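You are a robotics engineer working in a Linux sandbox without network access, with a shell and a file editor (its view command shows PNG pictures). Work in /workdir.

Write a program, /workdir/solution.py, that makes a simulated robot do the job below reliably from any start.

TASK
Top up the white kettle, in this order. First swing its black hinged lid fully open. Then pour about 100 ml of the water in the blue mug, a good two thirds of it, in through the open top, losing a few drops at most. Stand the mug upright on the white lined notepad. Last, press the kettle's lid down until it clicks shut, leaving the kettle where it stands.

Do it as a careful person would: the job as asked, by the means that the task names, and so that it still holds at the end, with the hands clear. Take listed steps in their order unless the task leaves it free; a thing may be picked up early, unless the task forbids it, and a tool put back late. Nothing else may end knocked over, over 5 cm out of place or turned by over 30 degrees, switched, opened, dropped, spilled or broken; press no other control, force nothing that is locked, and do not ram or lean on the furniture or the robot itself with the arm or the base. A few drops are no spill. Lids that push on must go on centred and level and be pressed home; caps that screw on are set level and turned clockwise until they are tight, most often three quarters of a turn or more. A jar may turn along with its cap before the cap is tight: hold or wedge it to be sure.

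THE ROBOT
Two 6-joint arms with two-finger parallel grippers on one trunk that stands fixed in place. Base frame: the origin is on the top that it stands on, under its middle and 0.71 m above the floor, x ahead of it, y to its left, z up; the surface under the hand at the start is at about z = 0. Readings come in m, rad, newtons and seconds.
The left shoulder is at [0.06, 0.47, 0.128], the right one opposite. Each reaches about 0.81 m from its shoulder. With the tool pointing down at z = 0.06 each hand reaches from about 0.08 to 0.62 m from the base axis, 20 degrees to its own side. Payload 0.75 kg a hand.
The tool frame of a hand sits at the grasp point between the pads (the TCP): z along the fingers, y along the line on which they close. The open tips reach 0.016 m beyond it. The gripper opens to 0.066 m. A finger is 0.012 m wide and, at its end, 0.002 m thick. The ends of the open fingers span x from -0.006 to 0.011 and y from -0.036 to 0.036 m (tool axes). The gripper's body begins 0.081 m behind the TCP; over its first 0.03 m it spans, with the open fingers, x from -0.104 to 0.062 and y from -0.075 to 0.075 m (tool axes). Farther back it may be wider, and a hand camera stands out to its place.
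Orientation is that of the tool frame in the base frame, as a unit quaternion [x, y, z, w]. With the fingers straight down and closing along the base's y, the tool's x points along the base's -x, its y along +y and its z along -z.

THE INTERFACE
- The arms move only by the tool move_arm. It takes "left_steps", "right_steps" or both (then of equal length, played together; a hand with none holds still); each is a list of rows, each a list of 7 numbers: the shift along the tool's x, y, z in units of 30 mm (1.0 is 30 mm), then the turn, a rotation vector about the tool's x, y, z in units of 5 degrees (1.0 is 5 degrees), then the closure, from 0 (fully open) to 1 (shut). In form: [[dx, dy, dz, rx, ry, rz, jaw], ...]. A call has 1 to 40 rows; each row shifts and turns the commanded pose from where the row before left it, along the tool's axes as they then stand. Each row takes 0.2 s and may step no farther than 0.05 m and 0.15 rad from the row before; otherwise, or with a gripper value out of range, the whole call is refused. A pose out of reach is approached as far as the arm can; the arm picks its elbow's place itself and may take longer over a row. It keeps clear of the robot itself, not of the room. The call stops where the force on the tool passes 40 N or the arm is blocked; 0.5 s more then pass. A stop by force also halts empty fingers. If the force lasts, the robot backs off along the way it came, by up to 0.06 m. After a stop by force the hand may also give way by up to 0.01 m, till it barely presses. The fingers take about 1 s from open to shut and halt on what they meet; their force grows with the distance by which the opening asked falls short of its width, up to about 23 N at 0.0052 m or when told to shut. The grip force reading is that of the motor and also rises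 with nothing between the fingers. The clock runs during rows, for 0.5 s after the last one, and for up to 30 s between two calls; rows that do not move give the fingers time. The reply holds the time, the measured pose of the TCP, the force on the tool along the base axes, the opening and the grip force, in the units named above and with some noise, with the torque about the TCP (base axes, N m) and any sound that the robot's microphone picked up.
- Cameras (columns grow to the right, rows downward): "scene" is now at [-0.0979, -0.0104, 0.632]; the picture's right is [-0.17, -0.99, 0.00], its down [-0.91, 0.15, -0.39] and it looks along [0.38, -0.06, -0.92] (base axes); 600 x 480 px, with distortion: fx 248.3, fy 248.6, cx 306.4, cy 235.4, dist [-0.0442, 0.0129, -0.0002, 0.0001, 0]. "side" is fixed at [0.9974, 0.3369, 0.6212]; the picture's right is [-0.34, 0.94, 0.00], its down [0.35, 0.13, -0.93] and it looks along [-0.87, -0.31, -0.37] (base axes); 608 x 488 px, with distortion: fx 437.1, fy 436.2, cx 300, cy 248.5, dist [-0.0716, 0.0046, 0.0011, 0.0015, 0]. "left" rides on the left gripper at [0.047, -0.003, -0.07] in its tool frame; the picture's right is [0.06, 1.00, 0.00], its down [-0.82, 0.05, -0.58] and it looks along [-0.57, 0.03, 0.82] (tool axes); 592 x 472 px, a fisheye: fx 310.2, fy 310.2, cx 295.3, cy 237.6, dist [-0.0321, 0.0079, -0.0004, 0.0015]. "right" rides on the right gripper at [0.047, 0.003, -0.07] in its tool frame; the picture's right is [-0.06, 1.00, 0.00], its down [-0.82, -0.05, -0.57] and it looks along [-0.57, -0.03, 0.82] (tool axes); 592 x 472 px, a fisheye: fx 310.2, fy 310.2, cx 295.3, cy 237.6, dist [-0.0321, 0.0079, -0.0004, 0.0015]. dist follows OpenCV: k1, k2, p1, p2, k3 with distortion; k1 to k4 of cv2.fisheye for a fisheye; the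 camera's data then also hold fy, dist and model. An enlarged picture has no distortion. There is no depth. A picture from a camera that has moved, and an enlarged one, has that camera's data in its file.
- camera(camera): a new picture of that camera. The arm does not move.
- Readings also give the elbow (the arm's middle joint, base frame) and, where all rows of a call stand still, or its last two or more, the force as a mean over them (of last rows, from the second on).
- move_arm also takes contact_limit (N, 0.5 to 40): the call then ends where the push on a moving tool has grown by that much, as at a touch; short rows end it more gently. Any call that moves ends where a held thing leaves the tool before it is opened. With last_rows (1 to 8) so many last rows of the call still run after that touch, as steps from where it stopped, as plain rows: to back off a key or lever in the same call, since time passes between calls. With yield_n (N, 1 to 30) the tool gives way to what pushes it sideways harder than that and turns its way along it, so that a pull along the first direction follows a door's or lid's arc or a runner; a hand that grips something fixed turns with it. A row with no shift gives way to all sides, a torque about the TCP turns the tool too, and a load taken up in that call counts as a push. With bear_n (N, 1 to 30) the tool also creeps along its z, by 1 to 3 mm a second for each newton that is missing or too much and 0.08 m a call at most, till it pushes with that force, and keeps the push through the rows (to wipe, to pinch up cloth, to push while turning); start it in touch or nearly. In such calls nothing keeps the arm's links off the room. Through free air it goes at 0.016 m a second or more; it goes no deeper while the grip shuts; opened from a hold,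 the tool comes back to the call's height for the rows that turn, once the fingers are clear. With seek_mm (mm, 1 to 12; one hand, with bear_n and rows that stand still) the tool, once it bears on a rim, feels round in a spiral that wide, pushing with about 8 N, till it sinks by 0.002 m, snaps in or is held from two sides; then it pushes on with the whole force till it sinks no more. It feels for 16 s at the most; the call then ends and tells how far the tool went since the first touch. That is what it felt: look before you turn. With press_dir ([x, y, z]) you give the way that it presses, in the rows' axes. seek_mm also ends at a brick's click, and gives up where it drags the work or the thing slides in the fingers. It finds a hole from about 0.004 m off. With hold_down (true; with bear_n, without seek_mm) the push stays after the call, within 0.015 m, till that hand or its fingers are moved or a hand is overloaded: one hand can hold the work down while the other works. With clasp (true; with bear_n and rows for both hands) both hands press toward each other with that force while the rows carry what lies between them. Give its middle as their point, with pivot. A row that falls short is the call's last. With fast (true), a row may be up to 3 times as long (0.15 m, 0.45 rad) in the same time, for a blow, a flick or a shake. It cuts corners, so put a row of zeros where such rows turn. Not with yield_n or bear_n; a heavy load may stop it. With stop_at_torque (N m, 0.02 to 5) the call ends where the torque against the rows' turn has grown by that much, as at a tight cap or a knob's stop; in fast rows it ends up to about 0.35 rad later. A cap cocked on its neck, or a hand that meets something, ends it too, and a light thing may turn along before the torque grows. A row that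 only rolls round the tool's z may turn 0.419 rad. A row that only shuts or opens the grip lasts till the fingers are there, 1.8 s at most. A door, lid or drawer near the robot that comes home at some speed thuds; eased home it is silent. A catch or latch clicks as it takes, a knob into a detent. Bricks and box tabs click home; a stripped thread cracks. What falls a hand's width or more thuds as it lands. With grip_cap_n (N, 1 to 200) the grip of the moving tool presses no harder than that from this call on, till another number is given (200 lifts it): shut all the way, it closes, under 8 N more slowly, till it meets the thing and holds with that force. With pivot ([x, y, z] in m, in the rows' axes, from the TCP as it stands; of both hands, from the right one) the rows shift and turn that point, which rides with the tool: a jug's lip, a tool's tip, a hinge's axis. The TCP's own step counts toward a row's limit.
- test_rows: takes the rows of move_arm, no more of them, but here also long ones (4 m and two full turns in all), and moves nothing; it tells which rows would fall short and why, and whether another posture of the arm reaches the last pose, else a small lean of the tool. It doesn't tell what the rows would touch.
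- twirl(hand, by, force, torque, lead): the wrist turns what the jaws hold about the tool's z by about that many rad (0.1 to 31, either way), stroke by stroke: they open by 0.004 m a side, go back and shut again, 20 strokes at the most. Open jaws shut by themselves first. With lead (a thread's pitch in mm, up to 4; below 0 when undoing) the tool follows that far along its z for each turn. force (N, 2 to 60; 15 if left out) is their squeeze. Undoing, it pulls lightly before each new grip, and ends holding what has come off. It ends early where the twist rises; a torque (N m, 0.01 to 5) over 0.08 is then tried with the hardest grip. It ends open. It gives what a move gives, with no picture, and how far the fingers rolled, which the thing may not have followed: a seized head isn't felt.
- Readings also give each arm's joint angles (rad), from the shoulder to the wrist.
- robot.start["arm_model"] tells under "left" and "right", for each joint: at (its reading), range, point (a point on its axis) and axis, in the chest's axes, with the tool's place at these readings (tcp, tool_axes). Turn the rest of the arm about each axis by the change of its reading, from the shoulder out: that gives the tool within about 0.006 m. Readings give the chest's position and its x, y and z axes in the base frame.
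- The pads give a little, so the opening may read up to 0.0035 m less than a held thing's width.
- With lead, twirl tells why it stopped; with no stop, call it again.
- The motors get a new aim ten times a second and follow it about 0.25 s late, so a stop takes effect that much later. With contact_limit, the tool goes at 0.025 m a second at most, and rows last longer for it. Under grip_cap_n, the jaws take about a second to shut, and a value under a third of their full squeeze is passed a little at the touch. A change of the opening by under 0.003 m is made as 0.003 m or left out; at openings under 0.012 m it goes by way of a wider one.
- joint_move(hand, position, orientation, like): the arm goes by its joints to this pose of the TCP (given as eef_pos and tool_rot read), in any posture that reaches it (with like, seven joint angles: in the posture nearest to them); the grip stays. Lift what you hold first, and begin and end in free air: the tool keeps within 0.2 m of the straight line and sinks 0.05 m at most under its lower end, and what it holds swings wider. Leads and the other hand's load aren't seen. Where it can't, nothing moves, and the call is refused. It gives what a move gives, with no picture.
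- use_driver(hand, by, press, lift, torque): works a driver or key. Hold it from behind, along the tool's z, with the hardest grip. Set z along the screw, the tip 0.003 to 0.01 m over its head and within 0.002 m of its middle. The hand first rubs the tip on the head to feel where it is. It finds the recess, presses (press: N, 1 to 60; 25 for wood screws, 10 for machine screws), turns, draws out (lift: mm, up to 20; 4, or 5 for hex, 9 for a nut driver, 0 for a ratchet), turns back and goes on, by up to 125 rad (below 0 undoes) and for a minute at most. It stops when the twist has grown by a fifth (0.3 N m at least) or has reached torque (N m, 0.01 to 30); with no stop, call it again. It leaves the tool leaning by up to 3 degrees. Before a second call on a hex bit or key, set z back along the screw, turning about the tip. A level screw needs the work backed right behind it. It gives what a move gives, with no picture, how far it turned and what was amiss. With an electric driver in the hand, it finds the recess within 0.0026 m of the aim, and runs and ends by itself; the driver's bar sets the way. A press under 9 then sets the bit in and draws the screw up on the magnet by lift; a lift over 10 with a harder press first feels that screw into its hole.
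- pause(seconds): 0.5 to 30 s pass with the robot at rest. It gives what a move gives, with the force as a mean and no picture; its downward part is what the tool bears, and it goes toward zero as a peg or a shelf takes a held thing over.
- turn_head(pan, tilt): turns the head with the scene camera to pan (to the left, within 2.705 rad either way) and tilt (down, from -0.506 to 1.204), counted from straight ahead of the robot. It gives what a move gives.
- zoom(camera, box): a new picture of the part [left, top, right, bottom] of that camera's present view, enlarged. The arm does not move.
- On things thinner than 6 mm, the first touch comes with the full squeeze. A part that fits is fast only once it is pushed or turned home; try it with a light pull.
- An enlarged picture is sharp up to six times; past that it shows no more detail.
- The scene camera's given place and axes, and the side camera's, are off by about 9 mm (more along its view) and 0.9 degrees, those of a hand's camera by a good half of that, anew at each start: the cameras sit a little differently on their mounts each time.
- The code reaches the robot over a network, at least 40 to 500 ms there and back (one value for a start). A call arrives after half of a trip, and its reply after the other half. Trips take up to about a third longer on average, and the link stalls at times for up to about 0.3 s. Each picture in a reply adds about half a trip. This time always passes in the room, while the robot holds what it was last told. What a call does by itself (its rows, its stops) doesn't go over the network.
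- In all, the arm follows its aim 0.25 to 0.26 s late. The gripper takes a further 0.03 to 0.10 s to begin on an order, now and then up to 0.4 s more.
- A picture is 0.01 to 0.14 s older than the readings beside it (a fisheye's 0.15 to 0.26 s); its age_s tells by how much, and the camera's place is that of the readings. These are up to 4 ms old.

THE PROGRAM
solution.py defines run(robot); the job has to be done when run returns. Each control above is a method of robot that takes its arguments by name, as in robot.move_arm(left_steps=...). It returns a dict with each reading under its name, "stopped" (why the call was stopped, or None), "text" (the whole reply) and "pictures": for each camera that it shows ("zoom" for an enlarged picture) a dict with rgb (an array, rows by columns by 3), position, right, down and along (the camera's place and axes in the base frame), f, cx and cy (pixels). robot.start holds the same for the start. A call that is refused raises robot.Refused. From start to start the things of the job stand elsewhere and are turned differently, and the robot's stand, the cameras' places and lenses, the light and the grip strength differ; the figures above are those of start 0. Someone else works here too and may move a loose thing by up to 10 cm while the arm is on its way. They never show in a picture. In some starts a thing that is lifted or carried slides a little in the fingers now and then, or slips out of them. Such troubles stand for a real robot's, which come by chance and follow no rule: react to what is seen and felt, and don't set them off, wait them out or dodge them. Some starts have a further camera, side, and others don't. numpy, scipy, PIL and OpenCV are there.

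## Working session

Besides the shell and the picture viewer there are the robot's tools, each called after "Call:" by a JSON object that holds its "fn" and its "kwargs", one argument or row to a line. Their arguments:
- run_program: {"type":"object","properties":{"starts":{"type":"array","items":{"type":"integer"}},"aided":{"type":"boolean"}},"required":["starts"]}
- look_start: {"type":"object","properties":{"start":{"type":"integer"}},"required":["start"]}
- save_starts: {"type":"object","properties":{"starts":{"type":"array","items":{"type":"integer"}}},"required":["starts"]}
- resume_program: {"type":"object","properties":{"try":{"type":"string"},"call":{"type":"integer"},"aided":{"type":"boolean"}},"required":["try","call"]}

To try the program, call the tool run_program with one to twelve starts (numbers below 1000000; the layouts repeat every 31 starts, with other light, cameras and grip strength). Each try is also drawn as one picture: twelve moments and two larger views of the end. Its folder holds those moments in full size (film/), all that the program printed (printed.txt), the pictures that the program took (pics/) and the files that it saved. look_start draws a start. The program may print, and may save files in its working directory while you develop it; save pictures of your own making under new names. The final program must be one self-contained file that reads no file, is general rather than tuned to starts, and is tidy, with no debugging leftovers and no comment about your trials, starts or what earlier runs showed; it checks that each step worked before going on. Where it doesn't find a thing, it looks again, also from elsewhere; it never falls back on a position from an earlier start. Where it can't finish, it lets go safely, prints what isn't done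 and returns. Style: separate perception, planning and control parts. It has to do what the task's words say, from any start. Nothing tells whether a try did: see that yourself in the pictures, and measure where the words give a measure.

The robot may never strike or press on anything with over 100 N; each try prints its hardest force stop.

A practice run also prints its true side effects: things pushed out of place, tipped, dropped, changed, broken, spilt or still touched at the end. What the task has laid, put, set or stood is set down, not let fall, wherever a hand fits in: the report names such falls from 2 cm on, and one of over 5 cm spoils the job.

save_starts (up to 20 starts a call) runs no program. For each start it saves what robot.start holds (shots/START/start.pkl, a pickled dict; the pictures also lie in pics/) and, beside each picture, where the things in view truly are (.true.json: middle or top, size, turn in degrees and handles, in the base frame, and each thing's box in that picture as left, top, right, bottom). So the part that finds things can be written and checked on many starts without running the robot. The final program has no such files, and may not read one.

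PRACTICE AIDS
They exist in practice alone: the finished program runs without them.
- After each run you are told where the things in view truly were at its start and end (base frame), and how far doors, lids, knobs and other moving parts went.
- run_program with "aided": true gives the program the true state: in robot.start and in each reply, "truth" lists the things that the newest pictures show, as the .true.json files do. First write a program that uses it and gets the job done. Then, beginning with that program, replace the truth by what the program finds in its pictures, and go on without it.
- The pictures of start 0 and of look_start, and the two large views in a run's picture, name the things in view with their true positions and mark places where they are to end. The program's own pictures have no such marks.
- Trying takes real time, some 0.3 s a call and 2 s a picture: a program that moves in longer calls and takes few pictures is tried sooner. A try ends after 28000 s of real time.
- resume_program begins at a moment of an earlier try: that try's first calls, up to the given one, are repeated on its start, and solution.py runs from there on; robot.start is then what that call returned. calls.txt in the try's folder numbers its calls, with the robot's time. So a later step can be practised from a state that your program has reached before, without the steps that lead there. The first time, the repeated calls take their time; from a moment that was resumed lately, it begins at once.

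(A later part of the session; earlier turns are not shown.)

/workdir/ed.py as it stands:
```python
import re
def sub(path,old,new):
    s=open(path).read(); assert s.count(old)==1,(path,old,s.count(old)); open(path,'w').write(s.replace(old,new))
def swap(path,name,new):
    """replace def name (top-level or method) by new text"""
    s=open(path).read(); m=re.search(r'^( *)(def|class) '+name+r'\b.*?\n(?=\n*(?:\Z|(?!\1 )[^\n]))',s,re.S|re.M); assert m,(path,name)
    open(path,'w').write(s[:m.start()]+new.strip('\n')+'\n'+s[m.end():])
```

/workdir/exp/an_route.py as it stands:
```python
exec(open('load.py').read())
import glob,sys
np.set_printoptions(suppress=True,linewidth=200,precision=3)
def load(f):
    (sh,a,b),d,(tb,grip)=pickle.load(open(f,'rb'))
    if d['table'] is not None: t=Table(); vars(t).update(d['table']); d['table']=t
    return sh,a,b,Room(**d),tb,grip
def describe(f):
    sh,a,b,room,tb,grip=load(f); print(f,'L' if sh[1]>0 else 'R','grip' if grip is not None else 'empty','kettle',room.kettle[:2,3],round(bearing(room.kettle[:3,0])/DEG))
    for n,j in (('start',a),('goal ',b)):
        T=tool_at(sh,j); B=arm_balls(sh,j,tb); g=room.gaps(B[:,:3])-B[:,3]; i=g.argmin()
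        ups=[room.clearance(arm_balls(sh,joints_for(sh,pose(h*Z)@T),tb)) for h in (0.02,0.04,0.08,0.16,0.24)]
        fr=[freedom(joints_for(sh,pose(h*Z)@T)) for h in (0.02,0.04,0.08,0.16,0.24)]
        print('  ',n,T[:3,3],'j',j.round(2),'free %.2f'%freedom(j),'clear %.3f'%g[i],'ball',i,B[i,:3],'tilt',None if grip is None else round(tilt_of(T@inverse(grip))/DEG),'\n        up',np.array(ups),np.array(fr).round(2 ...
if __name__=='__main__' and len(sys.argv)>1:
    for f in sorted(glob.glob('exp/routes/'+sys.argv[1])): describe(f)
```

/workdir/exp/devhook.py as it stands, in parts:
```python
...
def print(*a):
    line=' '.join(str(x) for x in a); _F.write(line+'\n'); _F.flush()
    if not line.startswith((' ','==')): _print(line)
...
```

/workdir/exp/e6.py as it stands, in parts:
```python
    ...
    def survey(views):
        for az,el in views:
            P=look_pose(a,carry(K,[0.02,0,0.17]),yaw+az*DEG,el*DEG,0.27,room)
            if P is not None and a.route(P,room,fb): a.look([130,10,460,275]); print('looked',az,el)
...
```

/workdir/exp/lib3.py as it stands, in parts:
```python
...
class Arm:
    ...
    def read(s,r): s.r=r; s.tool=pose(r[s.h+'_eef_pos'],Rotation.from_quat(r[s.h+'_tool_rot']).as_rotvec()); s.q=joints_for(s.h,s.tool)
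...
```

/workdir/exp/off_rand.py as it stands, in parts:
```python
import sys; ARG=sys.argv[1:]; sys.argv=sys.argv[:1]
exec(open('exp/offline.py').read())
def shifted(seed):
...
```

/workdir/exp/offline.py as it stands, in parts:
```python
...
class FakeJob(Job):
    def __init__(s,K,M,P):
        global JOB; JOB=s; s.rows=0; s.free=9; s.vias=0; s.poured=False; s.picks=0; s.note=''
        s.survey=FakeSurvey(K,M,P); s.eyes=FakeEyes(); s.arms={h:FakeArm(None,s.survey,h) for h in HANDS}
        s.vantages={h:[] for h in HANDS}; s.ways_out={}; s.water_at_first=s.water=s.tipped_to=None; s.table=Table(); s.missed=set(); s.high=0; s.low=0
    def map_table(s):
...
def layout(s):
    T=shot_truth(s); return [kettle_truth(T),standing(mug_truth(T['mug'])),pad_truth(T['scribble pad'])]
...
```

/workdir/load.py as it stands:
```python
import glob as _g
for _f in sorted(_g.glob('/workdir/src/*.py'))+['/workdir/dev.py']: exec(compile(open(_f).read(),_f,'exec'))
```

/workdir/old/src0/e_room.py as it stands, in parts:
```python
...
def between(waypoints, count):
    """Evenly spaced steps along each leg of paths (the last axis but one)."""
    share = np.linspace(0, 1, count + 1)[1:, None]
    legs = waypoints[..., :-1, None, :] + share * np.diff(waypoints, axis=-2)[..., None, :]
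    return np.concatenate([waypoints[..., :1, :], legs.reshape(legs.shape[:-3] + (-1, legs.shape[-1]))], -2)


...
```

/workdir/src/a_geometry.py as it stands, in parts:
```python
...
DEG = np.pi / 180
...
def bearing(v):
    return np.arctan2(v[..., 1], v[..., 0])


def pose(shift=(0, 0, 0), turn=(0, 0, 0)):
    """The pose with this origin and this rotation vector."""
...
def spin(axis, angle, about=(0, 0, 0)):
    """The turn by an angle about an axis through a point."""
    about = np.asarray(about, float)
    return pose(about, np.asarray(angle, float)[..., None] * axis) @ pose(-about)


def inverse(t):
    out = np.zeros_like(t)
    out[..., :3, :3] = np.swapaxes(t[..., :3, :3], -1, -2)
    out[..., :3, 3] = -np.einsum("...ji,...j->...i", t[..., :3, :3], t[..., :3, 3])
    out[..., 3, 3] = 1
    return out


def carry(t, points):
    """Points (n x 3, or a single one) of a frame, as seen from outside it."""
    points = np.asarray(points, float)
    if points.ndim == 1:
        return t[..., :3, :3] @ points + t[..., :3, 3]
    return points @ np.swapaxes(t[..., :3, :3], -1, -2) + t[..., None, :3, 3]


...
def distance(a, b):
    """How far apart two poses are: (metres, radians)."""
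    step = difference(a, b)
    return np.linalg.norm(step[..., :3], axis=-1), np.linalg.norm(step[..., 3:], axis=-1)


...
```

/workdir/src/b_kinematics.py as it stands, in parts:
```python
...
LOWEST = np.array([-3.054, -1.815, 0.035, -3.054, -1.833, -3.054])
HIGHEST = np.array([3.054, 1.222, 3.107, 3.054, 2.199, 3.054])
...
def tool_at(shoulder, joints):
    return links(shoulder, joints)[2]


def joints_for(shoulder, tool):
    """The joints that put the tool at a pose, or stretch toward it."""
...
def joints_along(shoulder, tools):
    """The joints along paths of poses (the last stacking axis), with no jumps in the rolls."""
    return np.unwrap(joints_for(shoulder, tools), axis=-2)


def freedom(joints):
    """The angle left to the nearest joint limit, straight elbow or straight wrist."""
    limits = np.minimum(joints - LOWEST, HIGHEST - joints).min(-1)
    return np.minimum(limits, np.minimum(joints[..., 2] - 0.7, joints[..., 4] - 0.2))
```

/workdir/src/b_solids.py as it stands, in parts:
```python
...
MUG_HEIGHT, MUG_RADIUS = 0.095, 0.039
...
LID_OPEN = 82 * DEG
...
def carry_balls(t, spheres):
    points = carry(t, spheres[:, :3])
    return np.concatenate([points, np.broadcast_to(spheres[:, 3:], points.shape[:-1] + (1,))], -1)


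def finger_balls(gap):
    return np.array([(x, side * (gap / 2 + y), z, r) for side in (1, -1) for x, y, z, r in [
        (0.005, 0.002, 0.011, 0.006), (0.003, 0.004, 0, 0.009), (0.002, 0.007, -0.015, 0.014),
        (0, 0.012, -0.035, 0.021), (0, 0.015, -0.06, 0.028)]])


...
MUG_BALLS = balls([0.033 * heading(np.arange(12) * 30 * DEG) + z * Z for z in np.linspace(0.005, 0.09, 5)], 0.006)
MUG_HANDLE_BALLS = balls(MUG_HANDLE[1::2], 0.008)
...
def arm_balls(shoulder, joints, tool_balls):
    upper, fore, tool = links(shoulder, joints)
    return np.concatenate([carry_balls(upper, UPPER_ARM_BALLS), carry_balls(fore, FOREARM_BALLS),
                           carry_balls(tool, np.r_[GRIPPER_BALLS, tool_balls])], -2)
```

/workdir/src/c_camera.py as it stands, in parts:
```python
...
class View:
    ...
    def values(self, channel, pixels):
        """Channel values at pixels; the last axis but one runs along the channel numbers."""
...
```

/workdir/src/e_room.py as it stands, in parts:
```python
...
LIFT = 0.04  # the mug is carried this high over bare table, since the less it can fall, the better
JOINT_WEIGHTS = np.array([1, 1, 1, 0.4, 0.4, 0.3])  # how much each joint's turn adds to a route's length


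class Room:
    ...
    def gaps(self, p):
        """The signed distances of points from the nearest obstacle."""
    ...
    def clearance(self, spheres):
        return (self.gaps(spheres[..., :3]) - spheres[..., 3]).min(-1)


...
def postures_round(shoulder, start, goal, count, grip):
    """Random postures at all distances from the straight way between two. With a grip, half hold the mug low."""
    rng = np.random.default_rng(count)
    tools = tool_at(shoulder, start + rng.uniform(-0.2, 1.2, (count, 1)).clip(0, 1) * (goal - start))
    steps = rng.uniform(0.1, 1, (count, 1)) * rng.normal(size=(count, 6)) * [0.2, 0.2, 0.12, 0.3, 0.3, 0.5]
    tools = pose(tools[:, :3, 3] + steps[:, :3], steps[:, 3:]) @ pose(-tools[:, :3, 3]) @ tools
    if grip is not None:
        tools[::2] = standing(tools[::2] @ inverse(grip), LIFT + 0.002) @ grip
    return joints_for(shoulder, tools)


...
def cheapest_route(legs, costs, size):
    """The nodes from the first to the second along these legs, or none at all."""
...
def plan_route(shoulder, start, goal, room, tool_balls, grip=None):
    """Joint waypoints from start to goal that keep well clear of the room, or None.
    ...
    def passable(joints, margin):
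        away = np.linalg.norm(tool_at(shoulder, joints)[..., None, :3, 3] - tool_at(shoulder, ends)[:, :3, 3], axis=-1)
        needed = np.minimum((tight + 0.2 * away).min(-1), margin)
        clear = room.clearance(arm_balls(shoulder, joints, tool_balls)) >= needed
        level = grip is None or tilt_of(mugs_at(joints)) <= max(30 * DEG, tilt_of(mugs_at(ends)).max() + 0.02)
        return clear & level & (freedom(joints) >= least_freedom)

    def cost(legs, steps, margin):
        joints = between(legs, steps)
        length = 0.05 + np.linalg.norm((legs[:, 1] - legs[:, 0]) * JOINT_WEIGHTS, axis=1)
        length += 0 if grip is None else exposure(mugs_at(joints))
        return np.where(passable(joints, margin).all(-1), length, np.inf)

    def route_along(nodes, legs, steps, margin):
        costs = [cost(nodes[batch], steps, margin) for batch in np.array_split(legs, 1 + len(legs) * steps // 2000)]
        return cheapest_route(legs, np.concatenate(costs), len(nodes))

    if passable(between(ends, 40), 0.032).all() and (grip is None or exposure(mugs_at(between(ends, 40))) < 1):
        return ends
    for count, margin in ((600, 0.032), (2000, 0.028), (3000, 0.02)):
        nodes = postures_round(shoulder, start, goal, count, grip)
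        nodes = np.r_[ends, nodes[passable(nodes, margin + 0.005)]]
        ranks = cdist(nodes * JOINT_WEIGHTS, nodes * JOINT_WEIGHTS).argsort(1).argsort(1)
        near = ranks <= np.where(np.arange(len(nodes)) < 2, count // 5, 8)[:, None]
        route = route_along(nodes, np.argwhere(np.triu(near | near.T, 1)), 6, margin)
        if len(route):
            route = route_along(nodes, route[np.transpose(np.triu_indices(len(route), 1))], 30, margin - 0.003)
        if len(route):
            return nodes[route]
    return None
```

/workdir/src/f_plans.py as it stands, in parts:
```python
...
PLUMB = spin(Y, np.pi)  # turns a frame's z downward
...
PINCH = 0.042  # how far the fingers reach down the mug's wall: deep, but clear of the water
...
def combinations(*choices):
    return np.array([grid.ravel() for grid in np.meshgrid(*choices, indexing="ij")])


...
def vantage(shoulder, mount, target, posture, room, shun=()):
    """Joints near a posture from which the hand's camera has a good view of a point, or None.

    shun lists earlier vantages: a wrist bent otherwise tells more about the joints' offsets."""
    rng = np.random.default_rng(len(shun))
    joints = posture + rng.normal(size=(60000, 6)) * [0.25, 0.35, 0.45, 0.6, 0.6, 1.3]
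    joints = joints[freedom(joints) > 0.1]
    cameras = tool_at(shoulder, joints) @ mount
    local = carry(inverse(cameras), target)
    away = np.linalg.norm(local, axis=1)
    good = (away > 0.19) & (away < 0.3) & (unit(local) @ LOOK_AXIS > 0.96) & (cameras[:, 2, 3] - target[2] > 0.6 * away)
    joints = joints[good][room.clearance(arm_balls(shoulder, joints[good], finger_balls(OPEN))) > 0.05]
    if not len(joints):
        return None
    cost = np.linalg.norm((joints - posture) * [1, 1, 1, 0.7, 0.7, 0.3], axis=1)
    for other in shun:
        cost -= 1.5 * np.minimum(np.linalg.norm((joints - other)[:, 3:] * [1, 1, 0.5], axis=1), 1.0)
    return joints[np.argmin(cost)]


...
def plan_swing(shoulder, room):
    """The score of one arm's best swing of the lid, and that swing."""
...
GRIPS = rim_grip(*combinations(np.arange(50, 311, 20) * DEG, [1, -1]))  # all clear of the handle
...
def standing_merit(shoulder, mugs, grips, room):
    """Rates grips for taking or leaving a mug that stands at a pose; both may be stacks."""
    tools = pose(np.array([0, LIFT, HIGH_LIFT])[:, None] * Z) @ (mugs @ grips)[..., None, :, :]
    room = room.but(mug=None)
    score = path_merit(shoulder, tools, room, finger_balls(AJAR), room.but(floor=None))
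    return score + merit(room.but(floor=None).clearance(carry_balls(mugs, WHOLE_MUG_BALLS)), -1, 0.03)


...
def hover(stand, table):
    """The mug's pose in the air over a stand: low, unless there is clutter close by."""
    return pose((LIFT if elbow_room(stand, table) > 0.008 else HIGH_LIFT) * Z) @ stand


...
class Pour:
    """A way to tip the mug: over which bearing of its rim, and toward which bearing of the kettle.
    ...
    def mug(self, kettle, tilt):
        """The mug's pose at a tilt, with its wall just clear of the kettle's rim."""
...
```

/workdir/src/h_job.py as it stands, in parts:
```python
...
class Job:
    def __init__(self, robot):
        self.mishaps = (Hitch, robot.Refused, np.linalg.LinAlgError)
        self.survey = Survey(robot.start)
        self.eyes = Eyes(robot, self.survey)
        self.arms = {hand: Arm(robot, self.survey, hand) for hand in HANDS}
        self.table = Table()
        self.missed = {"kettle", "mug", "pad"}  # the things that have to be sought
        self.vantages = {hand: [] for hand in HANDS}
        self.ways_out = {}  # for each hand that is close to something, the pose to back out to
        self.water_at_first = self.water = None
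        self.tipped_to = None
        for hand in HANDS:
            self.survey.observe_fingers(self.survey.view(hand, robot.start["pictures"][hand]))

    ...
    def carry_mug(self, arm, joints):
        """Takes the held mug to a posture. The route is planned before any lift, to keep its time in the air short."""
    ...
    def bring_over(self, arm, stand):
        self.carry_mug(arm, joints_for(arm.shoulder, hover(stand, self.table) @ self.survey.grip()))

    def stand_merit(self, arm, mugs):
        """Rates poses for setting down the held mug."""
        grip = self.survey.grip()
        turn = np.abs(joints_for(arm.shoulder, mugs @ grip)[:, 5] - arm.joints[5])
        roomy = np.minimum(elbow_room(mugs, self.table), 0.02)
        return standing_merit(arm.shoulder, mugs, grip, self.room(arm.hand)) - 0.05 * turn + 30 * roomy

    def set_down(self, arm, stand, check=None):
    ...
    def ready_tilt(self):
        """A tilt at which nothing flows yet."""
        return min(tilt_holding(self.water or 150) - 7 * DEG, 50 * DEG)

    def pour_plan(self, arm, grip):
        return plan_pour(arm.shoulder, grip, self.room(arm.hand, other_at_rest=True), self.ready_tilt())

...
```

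```bash
cd /workdir && python - <<'E'
from ed import *
sub('src/e_room.py','''    def route_along(nodes, legs, steps, margin):
        costs = [cost(nodes[batch], steps, margin) for batch in np.array_split(legs, 1 + len(legs) * steps // 2000)]
        return cheapest_route(legs, np.concatenate(costs), len(nodes))

''','''    def route_among(nodes, margin):
        """Legs between near nodes are checked coarsely at first, and finely once a route would use them."""
        ranks = cdist(nodes * JOINT_WEIGHTS, nodes * JOINT_WEIGHTS).argsort(1).argsort(1)
        near = ranks <= np.where(np.arange(len(nodes)) < 2, len(nodes) // 2, 8)[:, None]
        legs = np.argwhere(np.triu(near | near.T, 1))
        costs = np.concatenate([cost(nodes[batch], 6, margin) for batch in np.array_split(legs, 1 + len(legs) // 300)])
        for _ in range(40):
            route = cheapest_route(legs, costs, len(nodes))
            if not len(route):
                break
            cuts = route[np.transpose(np.triu_indices(len(route), 1))]
            shorter = cheapest_route(cuts, cost(nodes[cuts], 30, margin - 0.003), len(nodes))
            if len(shorter):
                return nodes[shorter]
            used = np.isin(legs, route).all(1)
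            costs[used] = cost(nodes[legs[used]], 30, margin)
        return None

''')
sub('src/e_room.py','''    for count, margin in ((600, 0.032), (2000, 0.028), (3000, 0.02)):
        nodes = postures_round(shoulder, start, goal, count, grip)
        nodes = np.r_[ends, nodes[passable(nodes, margin + 0.005)]]
        ranks = cdist(nodes * JOINT_WEIGHTS, nodes * JOINT_WEIGHTS).argsort(1).argsort(1)
        near = ranks <= np.where(np.arange(len(nodes)) < 2, count // 5, 8)[:, None]
        route = route_along(nodes, np.argwhere(np.triu(near | near.T, 1)), 6, margin)
        if len(route):
            route = route_along(nodes, route[np.transpose(np.triu_indices(len(route), 1))], 30, margin - 0.003)
        if len(route):
            return nodes[route]
    return None
''','''    for count, margin in ((600, 0.032), (2000, 0.028), (3000, 0.02), (4000, 0.015)):
        nodes = postures_round(shoulder, start, goal, count, grip)
        route = route_among(np.r_[ends, nodes[passable(nodes, margin + 0.005)]], margin)
        if route is not None:
            return route
    return None
''')
E
cat > exp/t_route2.py <<'E'
import sys; A=sys.argv[1:]; sys.argv=sys.argv[:1]
exec(open('exp/an_route.py').read())
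_po=postures_round; CNT=[0]
def postures_round(sh,a,b,count,grip):
    CNT[0]=count; return _po(sh,a,b,count,grip)
res={}
for f in sorted(g for p in A for g in glob.glob('exp/routes/'+p)):
    sh,a,b,room,tb,grip=load(f); t=time.process_time(); r=plan_route(sh,a,b,room,tb,grip); t=time.process_time()-t
    old=f.split('_')[-1][:-4]; new='fail' if r is None else CNT[0]; res.setdefault((old,new),[]).append(t)
    if old=='fail' or r is None:
        o=''
        if r is not None:
            J=between(r,60); o=f"vias {len(r)-2} minclear {room.clearance(arm_balls(sh,J,tb)).min():.3f} len {np.linalg.norm(np.diff(r,axis=0)*JOINT_WEIGHTS,axis=1).sum():.2f}"
        print(f,new,f'{t:.1f}s',o,flush=True)
for k,v in sorted(res.items(),key=str): print(k,len(v),f'{np.mean(v):.1f}s')
E
OMP_NUM_THREADS=1 python exp/t_route2.py '*fail.pkl' '*3000.pkl' & OMP_NUM_THREADS=1 python exp/t_route2.py '*2000.pkl' > exp/routes/c.txt; wait; cat exp/routes/c.txt
```

```text
exp/routes/17_159_fail.pkl 600 0.5s vias 1 minclear 0.020 len 1.40
exp/routes/26_264_fail.pkl 4000 4.1s vias 2 minclear 0.012 len 1.99
exp/routes/31_297_fail.pkl 2000 2.4s vias 4 minclear 0.026 len 1.76
exp/routes/41_397_fail.pkl fail 3.3s 
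exp/routes/52_527_fail.pkl 600 0.6s vias 2 minclear 0.019 len 1.21
exp/routes/64_647_fail.pkl 600 0.3s vias 2 minclear 0.022 len 1.14
exp/routes/6_64_fail.pkl 600 0.5s vias 1 minclear 0.022 len 1.08
('3000', 2000) 3 1.1s
('3000', 3000) 8 2.0s
('3000', 600) 8 0.4s
('fail', 'fail') 1 3.3s
('fail', 2000) 1 2.4s
('fail', 4000) 1 4.1s
('fail', 600) 4 0.4s
('2000', 2000) 33 1.0s
('2000', 600) 18 0.4s
```

```bash
cd /workdir && python - <<'E'
from ed import *
sub('src/e_room.py',', (3000, 0.02), (4000, 0.015)):',', (3000, 0.02)):')
sub('src/e_room.py','''    rng = np.random.default_rng(count)
    tools = tool_at(shoulder, start + rng.uniform(-0.2, 1.2, (count, 1)).clip(0, 1) * (goal - start))
    steps = rng.uniform(0.1, 1, (count, 1)) * rng.normal(size=(count, 6)) * [0.2, 0.2, 0.12, 0.3, 0.3, 0.5]
''','''    tools = tool_at(shoulder, start + DICE.uniform(-0.2, 1.2, (count, 1)).clip(0, 1) * (goal - start))
    steps = DICE.uniform(0.1, 1, (count, 1)) * DICE.normal(size=(count, 6)) * [0.2, 0.2, 0.12, 0.3, 0.3, 0.5]
''')
sub('src/e_room.py','''turn adds to a route's length
''','''turn adds to a route's length
DICE = np.random.default_rng(0)
''')
sub('src/f_plans.py','''    rng = np.random.default_rng(len(shun))
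    joints = posture + rng.normal(''','''    joints = posture + DICE.normal(''')
sub('src/h_job.py','''        self.water_at_first = self.water = None
''','''        self.awkward = []  # stands that the mug was to be taken to, in vain
        self.water_at_first = self.water = None
''')
sub('src/h_job.py','''        self.carry_mug(arm, joints_for(arm.shoulder, hover(stand, self.table) @ self.survey.grip()))
''','''        self.awkward.append(stand)
        self.carry_mug(arm, joints_for(arm.shoulder, hover(stand, self.table) @ self.survey.grip()))
        self.awkward.pop()
''')
sub('src/h_job.py','''        return standing_merit(arm.shoulder, mugs, grip, self.room(arm.hand)) - 0.05 * turn + 30 * roomy
''','''        score = standing_merit(arm.shoulder, mugs, grip, self.room(arm.hand)) - 0.05 * turn + 30 * roomy
        for stand in self.awkward:
            apart, turned = distance(stand, mugs)
            score -= (apart < 0.05) & (turned < 50 * DEG)
        return score
''')
sub('exp/offline.py','s.missed=set();','s.missed=set(); s.awkward=[];')
E
grep -n "def distance" -A5 src/a_geometry.py; grep -n "def difference" -A6 src/a_geometry.py; grep -n "rng" src/*.py
cat > exp/t_cover.py <<'E'
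import sys; ARGS=sys.argv[1:]; sys.argv=sys.argv[:1]
exec(open('exp/offline.py').read())
if ARGS[0]=='list':
    for s in [s for s in STARTS if s<31]:
        L=layout(s); j=FakeJob(*L); j.survey.lid=LID_OPEN; j.water=137
        sc={h:np.array([j.pour_plan(a,g)[0] for g in GRIPS]) for h,a in j.arms.items()}
        print(s,*[f"{n} {T[0,3]:.3f} {T[1,3]:.3f} {bearing(T[:3,0])/DEG:5.0f} |" for n,T in zip('KMP',L)],*[f"{h[0]} {v.max():.1f}/{np.isfinite(v).sum()}" for h,v in sc.items()],flush=True)
E
OMP_NUM_THREADS=1 python exp/t_cover.py list
```

```text
85:def distance(a, b):
86-    """How far apart two poses are: (metres, radians)."""
87-    step = difference(a, b)
88-    return np.linalg.norm(step[..., :3], axis=-1), np.linalg.norm(step[..., 3:], axis=-1)
89-
90-
80:def difference(a, b):
81-    """The step that nudges pose a to pose b."""
82-    return np.concatenate([b[..., :3, 3] - a[..., :3, 3], turn_of(b @ inverse(a))], -1)
83-
84-
85-def distance(a, b):
86-    """How far apart two poses are: (metres, radians)."""
src/c_camera.py:154:    rng = np.random.default_rng(0)
src/c_camera.py:156:    draws = np.r_[np.zeros((1, 6)), rng.normal(size=(3 * count, 6))]
src/c_camera.py:161:        picks = rng.integers(0, len(elite), (3, count))
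src/c_camera.py:163:        jitter = rng.normal(size=(count, 6)) @ np.linalg.inv(np.linalg.cholesky(scale + np.eye(6)))
src/e_room.py:8:DICE = np.random.default_rng(0)
0 K 0.209 0.013    97 | M 0.134 -0.226   -81 | P 0.319 -0.271    72 | l 2.7/15 r 3.4/22
1 K 0.318 0.019  -108 | M 0.084 -0.263   174 | P 0.256 -0.260   163 | l 3.4/19 r -inf/0
2 K 0.320 0.065  -138 | M 0.174 -0.304   -74 | P 0.362 -0.264   -61 | l 3.1/13 r -inf/0
4 K 0.231 0.014   -36 | M 0.018 -0.145    91 | P 0.225 -0.301     5 | l 3.4/21 r 3.5/18
5 K 0.343 0.037   170 | M 0.023 -0.123   160 | P 0.217 -0.314   -14 | l 2.9/22 r 2.1/9
6 K 0.422 -0.021    39 | M 0.086 -0.168   -89 | P 0.351 -0.276   116 | l -inf/0 r 2.6/12
7 K 0.277 -0.000    72 | M 0.019 -0.215    47 | P 0.273 -0.331   158 | l 2.8/21 r 3.2/20
9 K 0.444 0.039   -72 | M 0.124 -0.175   157 | P 0.329 -0.280    42 | l 2.9/14 r -inf/0
10 K 0.221 -0.122   -86 | M 0.055 -0.287   109 | P 0.349 -0.432   -91 | l -inf/0 r 3.5/23
11 K 0.258 -0.018   107 | M 0.077 -0.192   -66 | P 0.333 -0.326   131 | l -inf/0 r 3.4/20
12 K 0.223 -0.018    11 | M 0.103 -0.184   -51 | P 0.496 -0.368     2 | l 3.0/18 r 3.4/17
13 K 0.281 0.018   -14 | M 0.096 -0.199  -138 | P 0.285 -0.224   -89 | l 3.4/19 r 3.1/7
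14 K 0.392 0.073  -164 | M 0.033 -0.175    92 | P 0.243 -0.255   -72 | l 3.5/18 r -inf/0
15 K 0.380 0.080   -20 | M 0.146 -0.004    96 | P 0.390 -0.256    -1 | l 3.4/21 r -inf/0
16 K 0.256 0.124  -130 | M 0.018 -0.157    64 | P 0.330 -0.198   134 | l 3.4/17 r -inf/0
17 K 0.179 0.111    10 | M 0.025 -0.202  -153 | P 0.202 -0.246  -172 | l 3.1/19 r 2.6/12
18 K 0.294 -0.059    89 | M 0.112 -0.132  -124 | P 0.367 -0.270   169 | l -inf/0 r 3.4/22
19 K 0.348 0.129  -113 | M 0.133 -0.148   166 | P 0.326 -0.241  -150 | l 3.4/17 r -inf/0
20 K 0.313 0.013    80 | M 0.113 -0.209  -114 | P 0.319 -0.269  -118 | l 2.5/20 r 3.2/18
21 K 0.439 0.137   -14 | M 0.071 -0.108   174 | P 0.405 -0.200   105 | l 3.4/22 r -inf/0
22 K 0.219 -0.013    47 | M 0.055 -0.200   -46 | P 0.269 -0.346    -7 | l 3.5/19 r 3.4/22
23 K 0.229 0.048   -10 | M 0.057 -0.235   105 | P 0.204 -0.175   -92 | l 3.4/18 r 3.0/16
24 K 0.236 0.059    94 | M 0.032 -0.191  -145 | P 0.208 -0.222   117 | l 3.5/23 r 3.2/16
25 K 0.246 0.004   112 | M 0.123 -0.211  -131 | P 0.339 -0.242    74 | l -inf/0 r 3.4/19
26 K 0.318 0.098  -127 | M 0.018 -0.103    -3 | P 0.339 -0.221   124 | l 3.3/17 r -inf/0
27 K 0.241 0.003  -159 | M -0.011 -0.166  -140 | P 0.202 -0.262   166 | l 3.1/20 r 3.2/22
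28 K 0.239 0.085  -176 | M 0.131 -0.156     5 | P 0.416 -0.241   114 | l 3.5/18 r 1.6/9
30 K 0.276 0.002   158 | M 0.022 -0.200   -11 | P 0.251 -0.254   -89 | l 2.9/21 r 3.2/18
```

```bash
cd /workdir && cat >> exp/t_cover.py <<'E'
if ARGS[0]=='map':
    L=layout(0)
    for seed in range(*map(int,ARGS[1:])):
        rng=np.random.default_rng(seed); x,y,yaw=rng.uniform([0.18,-0.12,-np.pi],[0.46,0.14,np.pi])
        j=FakeJob(pose([x,y,0],yaw*Z),pose([0.03,-0.25,0]),L[2]); j.water=137
        sw=max(plan_swing(a.shoulder,j.room(h,other_at_rest=True))[0] for h,a in j.arms.items()); j.survey.lid=LID_OPEN
        sc={h:np.array([j.pour_plan(a,g)[0] for g in GRIPS]) for h,a in j.arms.items()}
        print(seed,f'{x:.3f} {y:.3f} {yaw/DEG:.0f} {sw:.2f}',*[f"{v.max():.1f} {np.isfinite(v).sum()}" for h,v in sc.items()],flush=True)
E
export OMP_NUM_THREADS=1; time (python exp/t_cover.py map 0 400 2 > exp/routes/m0.txt & python exp/t_cover.py map 1 400 2 > exp/routes/m1.txt; wait)
cat > exp/show_cover.py <<'E'
import numpy as np
D=np.r_[np.loadtxt('exp/routes/m0.txt'),np.loadtxt('exp/routes/m1.txt')]; np.set_printoptions(suppress=True,linewidth=200)
pour=np.maximum(D[:,5],D[:,7]); print(len(D),'no swing',np.isinf(D[:,4]).sum(),'no pour',np.isinf(pour).sum())
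B=D[np.isinf(D[:,4])|np.isinf(pour)]; print(B[np.argsort(B[:,1])][:,1:])
E
python exp/show_cover.py
```

```text
400 no swing 0 no pour 26
[[   0.375   -0.038 -136.       1.85      -inf    0.        -inf    0.   ]
 [   0.379   -0.021 -170.       1.93      -inf    0.        -inf    0.   ]
 [   0.399   -0.03  -149.       1.91      -inf    0.        -inf    0.   ]
 [   0.415    0.033  140.       1.74      -inf    0.        -inf    0.   ]
 [   0.421   -0.019  179.       1.79      -inf    0.        -inf    0.   ]
 [   0.422    0.102  112.       1.93      -inf    0.        -inf    0.   ]
 [   0.43     0.015   64.       1.79      -inf    0.        -inf    0.   ]
 [   0.438    0.096  152.       1.93      -inf    0.        -inf    0.   ]
 [   0.438    0.065   91.       1.93      -inf    0.        -inf    0.   ]
 [   0.439    0.11   143.       1.88      -inf    0.        -inf    0.   ]
 [   0.441    0.013   77.       1.79      -inf    0.        -inf    0.   ]
 [   0.442   -0.066  174.       1.93      -inf    0.        -inf    0.   ]
 [   0.442    0.084  108.       1.93      -inf    0.        -inf    0.   ]
 [   0.444   -0.034  167.       1.79      -inf    0.        -inf    0.   ]
 [   0.444    0.016 -156.       1.75      -inf    0.        -inf    0.   ]
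 [   0.444    0.013  171.       1.79      -inf    0.        -inf    0.   ]
 [   0.444   -0.04   -88.       1.79      -inf    0.        -inf    0.   ]
 [   0.446    0.136  157.       1.94      -inf    0.        -inf    0.   ]
 [   0.448    0.07   115.       1.9       -inf    0.        -inf    0.   ]
 [   0.448    0.079  163.       1.92      -inf    0.        -inf    0.   ]
 [   0.45     0.016  149.       1.79      -inf    0.        -inf    0.   ]
 [   0.453    0.013  -50.       1.75      -inf    0.        -inf    0.   ]
 [   0.455   -0.109 -136.       1.78      -inf    0.        -inf    0.   ]
 [   0.455    0.036  108.       1.79      -inf    0.        -inf    0.   ]
 [   0.456    0.12   117.       1.93      -inf    0.        -inf    0.   ]
 [   0.459    0.069   97.       1.93      -inf    0.        -inf    0.   ]]
real	5m10.684s
user	10m3.844s
sys	0m2.986s
```

```bash
cd /workdir && cat > exp/t_far2.py <<'E'
import sys; ARGS=sys.argv[1:]; sys.argv=sys.argv[:1]
exec(open('exp/offline.py').read())
np.set_printoptions(suppress=True,linewidth=200,precision=3)
D=np.r_[np.loadtxt('exp/routes/m0.txt'),np.loadtxt('exp/routes/m1.txt')]; B=D[np.isinf(np.maximum(D[:,5],D[:,7]))]; B=B[np.argsort(B[:,1])]
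L=layout(0)
def parts(shoulder,grip,room,first):
    ways=np.r_[np.arange(40,141,10),np.arange(220,321,10)]*DEG
    askew,way,short,aside=combinations(np.arange(-90,91,15)*DEG,ways,[0.012,0,-0.01],[0.012,0.02])
    ch=np.array([bearing(grip[:3,3])+np.pi+askew,way,short,aside])
    mugs=Pour(*ch[...,None]).mug(room.kettle,np.linspace(first,78*DEG,4)); room=room.but(mug=None); T=mugs@grip
    J=joints_along(shoulder,T); fb=finger_balls(0.004)
    lim=np.minimum(J-LOWEST,HIGHEST-J).min((1,2)); el=(J[...,2]-0.7).min(1); wr=(J[...,4]-0.2).min(1)
    k=el>-0.3
    arm=room.clearance(arm_balls(shoulder,J[k],fb[:0])).min(-1); fi=room.clearance(carry_balls(T[k],fb)).min(-1); mg=room.clearance(carry_balls(mugs[k],MUG_BALLS)).min(-1); hd=room.clearance(carry_balls(mugs[k],MUG_HANDLE_BALLS)).min(-1)
    return np.c_[askew[k]/DEG,way[k]/DEG,short[k],aside[k],lim[k],el[k],wr[k],arm,fi,mg,hd]
for _,x,y,yaw,*_ in B[int(ARGS[0])::2]:
    j=FakeJob(pose([x,y,0],yaw*DEG*Z),pose([0.03,-0.25,0]),L[2]); j.water=137; j.survey.lid=LID_OPEN
    out=f'{x} {y} {yaw}'
    for h,a in j.arms.items():
        P=np.concatenate([parts(a.shoulder,g,j.room(h,other_at_rest=True),j.ready_tilt()) for g in GRIPS[::3]])
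        if not len(P): continue
        ok=P[:,4:]>=[0.02,0.02,0.02,0.012,0.002,0.008,0.012]
        allok=ok.all(1); narrow=(np.abs(np.abs(180-P[:,1])-90)<21)
        but=[int((np.delete(ok,i,1).all(1)&narrow).sum()) for i in range(7)]
        out+=f'\n    {h} wide {allok.sum()} ways {np.unique(P[allok,1]).astype(int)} | narrow but lim,el,wr,arm,fi,mg,hd {but}'
    print(out,flush=True)
E
export OMP_NUM_THREADS=1; python exp/t_far2.py 0 > exp/routes/f0.txt & python exp/t_far2.py 1 > exp/routes/f1.txt; wait; cat exp/routes/f0.txt exp/routes/f1.txt
```

```text
0.375 -0.038 -136.0
    left wide 0 ways [] | narrow but lim,el,wr,arm,fi,mg,hd [0, 14, 45, 100, 0, 21, 0]
    right wide 0 ways [] | narrow but lim,el,wr,arm,fi,mg,hd [0, 0, 0, 0, 0, 0, 0]
0.399 -0.03 -149.0
    left wide 0 ways [] | narrow but lim,el,wr,arm,fi,mg,hd [0, 16, 12, 31, 0, 0, 0]
    right wide 0 ways [] | narrow but lim,el,wr,arm,fi,mg,hd [0, 0, 0, 0, 0, 0, 0]
0.421 -0.019 179.0
    left wide 0 ways [] | narrow but lim,el,wr,arm,fi,mg,hd [0, 0, 0, 0, 0, 0, 0]
    right wide 0 ways [] | narrow but lim,el,wr,arm,fi,mg,hd [0, 0, 0, 19, 0, 0, 0]
0.43 0.015 64.0
    left wide 0 ways [] | narrow but lim,el,wr,arm,fi,mg,hd [0, 16, 0, 47, 0, 0, 0]
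    right wide 0 ways [] | narrow but lim,el,wr,arm,fi,mg,hd [0, 15, 0, 0, 0, 6, 0]
0.438 0.065 91.0
    left wide 0 ways [] | narrow but lim,el,wr,arm,fi,mg,hd [2, 7, 0, 55, 6, 0, 0]
    right wide 0 ways [] | narrow but lim,el,wr,arm,fi,mg,hd [0, 0, 0, 0, 0, 0, 0]
0.441 0.013 77.0
    left wide 0 ways [] | narrow but lim,el,wr,arm,fi,mg,hd [0, 0, 0, 0, 0, 0, 0]
    right wide 4 ways [100] | narrow but lim,el,wr,arm,fi,mg,hd [4, 46, 4, 4, 4, 21, 10]
0.442 0.084 108.0
    left wide 0 ways [] | narrow but lim,el,wr,arm,fi,mg,hd [0, 0, 0, 10, 0, 0, 0]
0.444 0.016 -156.0
    left wide 0 ways [] | narrow but lim,el,wr,arm,fi,mg,hd [0, 33, 0, 18, 0, 0, 0]
    right wide 0 ways [] | narrow but lim,el,wr,arm,fi,mg,hd [0, 0, 0, 0, 0, 0, 0]
0.444 -0.04 -88.0
    left wide 0 ways [] | narrow but lim,el,wr,arm,fi,mg,hd [0, 14, 0, 0, 0, 0, 0]
    right wide 0 ways [] | narrow but lim,el,wr,arm,fi,mg,hd [0, 0, 0, 0, 0, 0, 0]
0.448 0.07 115.0
    left wide 0 ways [] | narrow but lim,el,wr,arm,fi,mg,hd [0, 0, 0, 0, 0, 0, 0]
0.45 0.016 149.0
    left wide 0 ways [] | narrow but lim,el,wr,arm,fi,mg,hd [0, 0, 0, 0, 0, 0, 0]
    right wide 0 ways [] | narrow but lim,el,wr,arm,fi,mg,hd [0, 8, 0, 0, 0, 0, 0]
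0.455 -0.109 -136.0
    right wide 0 ways [] | narrow but lim,el,wr,arm,fi,mg,hd [0, 0, 0, 0, 0, 0, 0]
0.456 0.12 117.0
    left wide 0 ways [] | narrow but lim,el,wr,arm,fi,mg,hd [2, 7, 0, 36, 0, 0, 0]
0.379 -0.021 -170.0
    left wide 0 ways [] | narrow but lim,el,wr,arm,fi,mg,hd [0, 30, 0, 26, 0, 0, 0]
    right wide 0 ways [] | narrow but lim,el,wr,arm,fi,mg,hd [6, 22, 0, 126, 6, 0, 0]
0.415 0.033 140.0
    left wide 0 ways [] | narrow but lim,el,wr,arm,fi,mg,hd [0, 0, 0, 0, 0, 0, 0]
    right wide 0 ways [] | narrow but lim,el,wr,arm,fi,mg,hd [0, 16, 4, 28, 0, 0, 0]
0.422 0.102 112.0
    left wide 0 ways [] | narrow but lim,el,wr,arm,fi,mg,hd [14, 15, 0, 163, 8, 0, 0]
0.438 0.096 152.0
    left wide 0 ways [] | narrow but lim,el,wr,arm,fi,mg,hd [0, 0, 0, 12, 0, 0, 0]
0.439 0.11 143.0
    left wide 0 ways [] | narrow but lim,el,wr,arm,fi,mg,hd [0, 0, 0, 4, 0, 0, 0]
0.442 -0.066 174.0
    right wide 0 ways [] | narrow but lim,el,wr,arm,fi,mg,hd [15, 54, 0, 187, 6, 0, 0]
0.444 -0.034 167.0
    left wide 0 ways [] | narrow but lim,el,wr,arm,fi,mg,hd [0, 0, 0, 0, 0, 0, 0]
    right wide 0 ways [] | narrow but lim,el,wr,arm,fi,mg,hd [0, 18, 0, 55, 6, 0, 0]
0.444 0.013 171.0
    left wide 0 ways [] | narrow but lim,el,wr,arm,fi,mg,hd [0, 0, 0, 0, 0, 0, 0]
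    right wide 0 ways [] | narrow but lim,el,wr,arm,fi,mg,hd [0, 0, 0, 0, 0, 0, 0]
0.446 0.136 157.0
    left wide 0 ways [] | narrow but lim,el,wr,arm,fi,mg,hd [12, 13, 0, 153, 8, 0, 0]
0.448 0.079 163.0
    left wide 0 ways [] | narrow but lim,el,wr,arm,fi,mg,hd [0, 0, 0, 0, 0, 0, 0]
0.453 0.013 -50.0
    left wide 0 ways [] | narrow but lim,el,wr,arm,fi,mg,hd [0, 0, 0, 0, 0, 0, 0]
    right wide 0 ways [] | narrow but lim,el,wr,arm,fi,mg,hd [0, 4, 0, 0, 0, 0, 0]
0.455 0.036 108.0
    left wide 0 ways [] | narrow but lim,el,wr,arm,fi,mg,hd [0, 0, 0, 0, 0, 0, 0]
    right wide 0 ways [] | narrow but lim,el,wr,arm,fi,mg,hd [0, 27, 0, 0, 0, 0, 0]
0.459 0.069 97.0
    left wide 0 ways [] | narrow but lim,el,wr,arm,fi,mg,hd [0, 0, 0, 0, 0, 0, 0]
```

```bash
cd /workdir && cat > exp/t_far3.py <<'E'
import sys; ARGS=sys.argv[1:]; sys.argv=sys.argv[:1]
exec(open('exp/offline.py').read())
np.set_printoptions(suppress=True,linewidth=200,precision=3)
D=np.r_[np.loadtxt('exp/routes/m0.txt'),np.loadtxt('exp/routes/m1.txt')]; B=D[np.isinf(np.maximum(D[:,5],D[:,7]))]; B=B[np.argsort(B[:,1])]
L=layout(0)
def best(shoulder,grip,room,first):
    ways=np.r_[np.arange(50,131,10),np.arange(230,311,10)]*DEG
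    askew,way,short,aside=combinations(np.arange(-120,121,15)*DEG,ways,[0.02,0.005,-0.01],[0.004,0.012,0.02])
    ch=np.array([bearing(grip[:3,3])+np.pi+askew,way,short,aside])
    mugs=Pour(*ch[...,None]).mug(room.kettle,np.linspace(first,78*DEG,4)); room=room.but(mug=None); T=mugs@grip
    J=joints_along(shoulder,T); fb=finger_balls(0.004)
    fr=freedom(J).min(1); k=fr>-0.25
    if not k.any(): return -9,''
    A=arm_balls(shoulder,J[k],fb[:0]); g=room.gaps(A[...,:3])-A[...,3]
    M=np.c_[(fr[k]-0.02)/20,g.min((1,2))-0.012,room.clearance(carry_balls(T[k],fb)).min(-1)-0.002,room.clearance(carry_balls(mugs[k],MUG_BALLS)).min(-1)-0.008,room.clearance(carry_balls(mugs[k],MUG_HANDLE_BALLS)).min(-1)-0.012]
    i=M.min(1).argmax(); t,b=np.unravel_index(g[i].argmin(),g[i].shape)
    return M[i].min(),f"askew {askew[k][i]/DEG:.0f} way {way[k][i]/DEG:.0f} {short[k][i]} {aside[k][i]} slack mm {(M[i]*1000).round(1)} ball {b} t{t} at {carry(inverse(room.kettle),A[i,t,b,:3])} el {J[k][i,:,2].min():.2f} wr {J[k][i,:,4].min():.2f} j4 {J[k][i,[0,-1],3].round(1)}"
for _,x,y,yaw,*_ in B[int(ARGS[0])::2]:
    j=FakeJob(pose([x,y,0],yaw*DEG*Z),pose([0.03,-0.25,0]),L[2]); j.water=137; j.survey.lid=LID_OPEN
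    r=max((best(a.shoulder,g,j.room(h,other_at_rest=True),j.ready_tilt())+(h,i) for h,a in j.arms.items() for i,g in enumerate(GRIPS) if i in (0,1,12,13,26,27)),key=lambda r:r[0])
    print(x,y,yaw,r[2][0],r[3],r[1],flush=True)
E
export OMP_NUM_THREADS=1; python exp/t_far3.py 0 > exp/routes/f0.txt & python exp/t_far3.py 1 > exp/routes/f1.txt; wait; sort exp/routes/f0.txt exp/routes/f1.txt
```

```text
0.375 -0.038 -136.0 l 1 askew -105 way 270 -0.01 0.012 slack mm [ 1.   2.8 32.3  6.3 60.8] ball 14 t3 at [ 0.016 -0.069  0.286] el 1.05 wr 0.24 j4 [0.2 2.3]
0.379 -0.021 -170.0 l 0 askew -120 way 270 -0.01 0.02 slack mm [ 6.7  5.6 23.9 10.7 62. ] ball 13 t2 at [ 0.012 -0.062  0.3  ] el 0.85 wr 0.64 j4 [-0.5 -1.6]
0.399 -0.03 -149.0 l 0 askew -105 way 260 -0.01 0.02 slack mm [ 3.2 15.6 36.7  7.1 70.9] ball 24 t3 at [-0.062 -0.107  0.179] el 0.78 wr 0.43 j4 [-0.3 -1.7]
0.415 0.033 140.0 r 26 askew 120 way 100 -0.01 0.02 slack mm [ 2.5  3.2 19.9  7.1 50.8] ball 20 t3 at [-0.034  0.07   0.223] el 0.89 wr 0.27 j4 [0.2 2.1]
0.421 -0.019 179.0 r 26 askew 120 way 80 -0.01 0.02 slack mm [ 4.7 -2.3 20.2 12.4 50.1] ball 20 t3 at [-0.009  0.071  0.223] el 0.81 wr 0.74 j4 [0.6 1.6]
0.422 0.102 112.0 l 1 askew 30 way 60 0.02 0.02 slack mm [ 2.5 -0.6 41.4 13.6 53.5] ball 14 t3 at [0.017 0.031 0.253] el 0.77 wr 0.87 j4 [0.6 1.5]
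0.43 0.015 64.0 l 27 askew 120 way 90 -0.01 0.02 slack mm [ 4.6  5.6 23.9 10.7 62. ] ball 8 t2 at [0.012 0.062 0.3  ] el 0.81 wr 0.68 j4 [0.5 1.6]
0.438 0.065 91.0 l 26 askew 120 way 80 -0.01 0.02 slack mm [ 5.2 -2.3 20.2 12.4 50.1] ball 20 t3 at [-0.009  0.071  0.223] el 0.82 wr 0.95 j4 [0.7 1.5]
0.438 0.096 152.0 l 27 askew 30 way 270 -0.01 0.004 slack mm [-4.5  0.4  0.9 -1.3 48.6] ball 10 t3 at [ 0.021 -0.067  0.297] el 0.63 wr 1.57 j4 [-0.8 -1.4]
0.439 0.11 143.0 l 27 askew 30 way 280 -0.01 0.012 slack mm [-4.1 -5.3  3.6  9.6 59.4] ball 10 t3 at [ 0.024 -0.062  0.297] el 0.64 wr 1.57 j4 [-0.8 -1.4]
0.441 0.013 77.0 r 27 askew 120 way 100 -0.01 0.02 slack mm [ 4.7  9.  23.8  7.7 61.7] ball 24 t3 at [-0.034  0.112  0.177] el 0.81 wr 1.16 j4 [-0.7 -1.5]
0.442 -0.066 174.0 r 27 askew 120 way 90 -0.01 0.02 slack mm [ 5.8  5.6 23.9 10.7 62. ] ball 8 t2 at [0.012 0.062 0.3  ] el 0.84 wr 0.94 j4 [0.7 1.5]
0.442 0.084 108.0 l 0 askew -45 way 90 -0.01 0.02 slack mm [-4.6  2.3 -0.9 10.3 53.1] ball 10 t3 at [0.023 0.064 0.31 ] el 0.63 wr 1.39 j4 [0.8 1.4]
0.444 -0.034 167.0 r 27 askew 120 way 90 -0.01 0.02 slack mm [ 3.7  5.6 23.9 10.7 62. ] ball 8 t2 at [0.012 0.062 0.3  ] el 0.79 wr 0.75 j4 [0.6 1.6]
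0.444 -0.04 -88.0 l 1 askew -120 way 260 -0.01 0.02 slack mm [-0.2  3.2 19.9  7.1 50.8] ball 20 t3 at [-0.034 -0.07   0.223] el 0.72 wr 0.95 j4 [0.7 1.5]
0.444 0.013 171.0 r 13 askew -120 way 100 -0.01 0.02 slack mm [-0.9 -0.2 -6.9  7.  68.8] ball 12 t2 at [0.036 0.083 0.275] el 0.70 wr 0.88 j4 [0.6 1.5]
0.444 0.016 -156.0 l 1 askew -105 way 270 -0.01 0.02 slack mm [ 3.5  5.7 32.3 10.7 61.6] ball 20 t3 at [-0.036 -0.071  0.225] el 0.79 wr 0.50 j4 [-0.4 -1.7]
0.446 0.136 157.0 l 0 askew -30 way 300 0.02 0.02 slack mm [ 2.9 -0.6 41.4 12.9 47. ] ball 19 t3 at [ 0.017 -0.031  0.253] el 0.78 wr 0.96 j4 [-0.6 -1.5]
0.448 0.07 115.0 r 26 askew 120 way 100 -0.01 0.02 slack mm [-8.6  3.2 19.9  7.1 50.8] ball 20 t3 at [-0.034  0.07   0.223] el 0.55 wr 0.35 j4 [-0.3 -1.7]
0.448 0.079 163.0 l 12 askew 120 way 260 -0.01 0.02 slack mm [ 0.3 -0.2 -6.9  7.7 61.7] ball 9 t2 at [ 0.036 -0.083  0.275] el 0.73 wr 1.53 j4 [-0.8 -1.4]
0.45 0.016 149.0 r 26 askew 120 way 90 -0.01 0.02 slack mm [ 1.6  0.4 20.  10.3 50.8] ball 20 t3 at [-0.021  0.072  0.223] el 0.75 wr 0.31 j4 [0.2 1.9]
0.453 0.013 -50.0 r 1 askew -120 way 270 -0.01 0.02 slack mm [-0.8  0.4 20.  10.3 50.8] ball 20 t3 at [-0.021 -0.072  0.223] el 0.70 wr 0.37 j4 [-0.3 -1.8]
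0.455 -0.109 -136.0 r 0 askew -15 way 310 0.02 0.012 slack mm [ -9.2 -11.1  28.5  13.7  39.9] ball 20 t3 at [0.032 0.01  0.314] el 0.54 wr 1.06 j4 [-0.7 -1.4]
0.455 0.036 108.0 r 27 askew 120 way 100 -0.01 0.02 slack mm [ 5.2  9.  23.8  7.7 61.7] ball 24 t3 at [-0.034  0.112  0.177] el 0.82 wr 0.47 j4 [-0.4 -1.7]
0.456 0.12 117.0 l 0 askew -45 way 90 -0.01 0.02 slack mm [-0.9  2.3 -0.9 10.3 53.1] ball 10 t3 at [0.023 0.064 0.31 ] el 0.70 wr 1.48 j4 [0.8 1.4]
0.459 0.069 97.0 l 26 askew 120 way 80 -0.01 0.02 slack mm [-6.7 -2.3 20.2 12.4 50.1] ball 20 t3 at [-0.009  0.071  0.223] el 0.59 wr 1.02 j4 [0.7 1.5]
```

```bash
cd /workdir && cat > exp/t_far4.py <<'E'
import sys; ARGS=sys.argv[1:]; sys.argv=sys.argv[:1]
exec(open('exp/offline.py').read())
np.set_printoptions(suppress=True,linewidth=200,precision=3)
D=np.r_[np.loadtxt('exp/routes/m0.txt'),np.loadtxt('exp/routes/m1.txt')]; B=D[np.isinf(np.maximum(D[:,5],D[:,7]))]; B=B[np.argsort(B[:,1])]
L=layout(0)
def lean_grip(side, flip, lean):
    tips = spin(Z, side) @ pose([0.0365, 0, MUG_HEIGHT - PINCH/2])
    return tips @ spin(Z, flip * np.pi / 2) @ PLUMB @ spin(Y,lean) @ pose([-0.005, 0, PINCH/2-0.016])
for _,x,y,yaw,*_ in B[int(ARGS[0])::2]:
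    j=FakeJob(pose([x,y,0],yaw*DEG*Z),pose([0.03,-0.25,0]),L[2]); j.water=137; j.survey.lid=LID_OPEN
    out=f'{x} {y} {yaw}'
    for lean in (-30,-20,-12,12,20,30):
        G=lean_grip(*combinations(np.array([70,180,290])*DEG,[1,-1],[lean*DEG]))
        out+=f' | {lean}: '+' '.join(f"{max(j.pour_plan(a,g)[0] for g in G):.1f}".replace('-inf','  -') for a in j.arms.values())
    print(out,flush=True)
E
export OMP_NUM_THREADS=1; python exp/t_far4.py 0 > exp/routes/f0.txt & python exp/t_far4.py 1 > exp/routes/f1.txt; wait; sort exp/routes/f0.txt exp/routes/f1.txt | column -t
```

```text
bash: column: command not found
```

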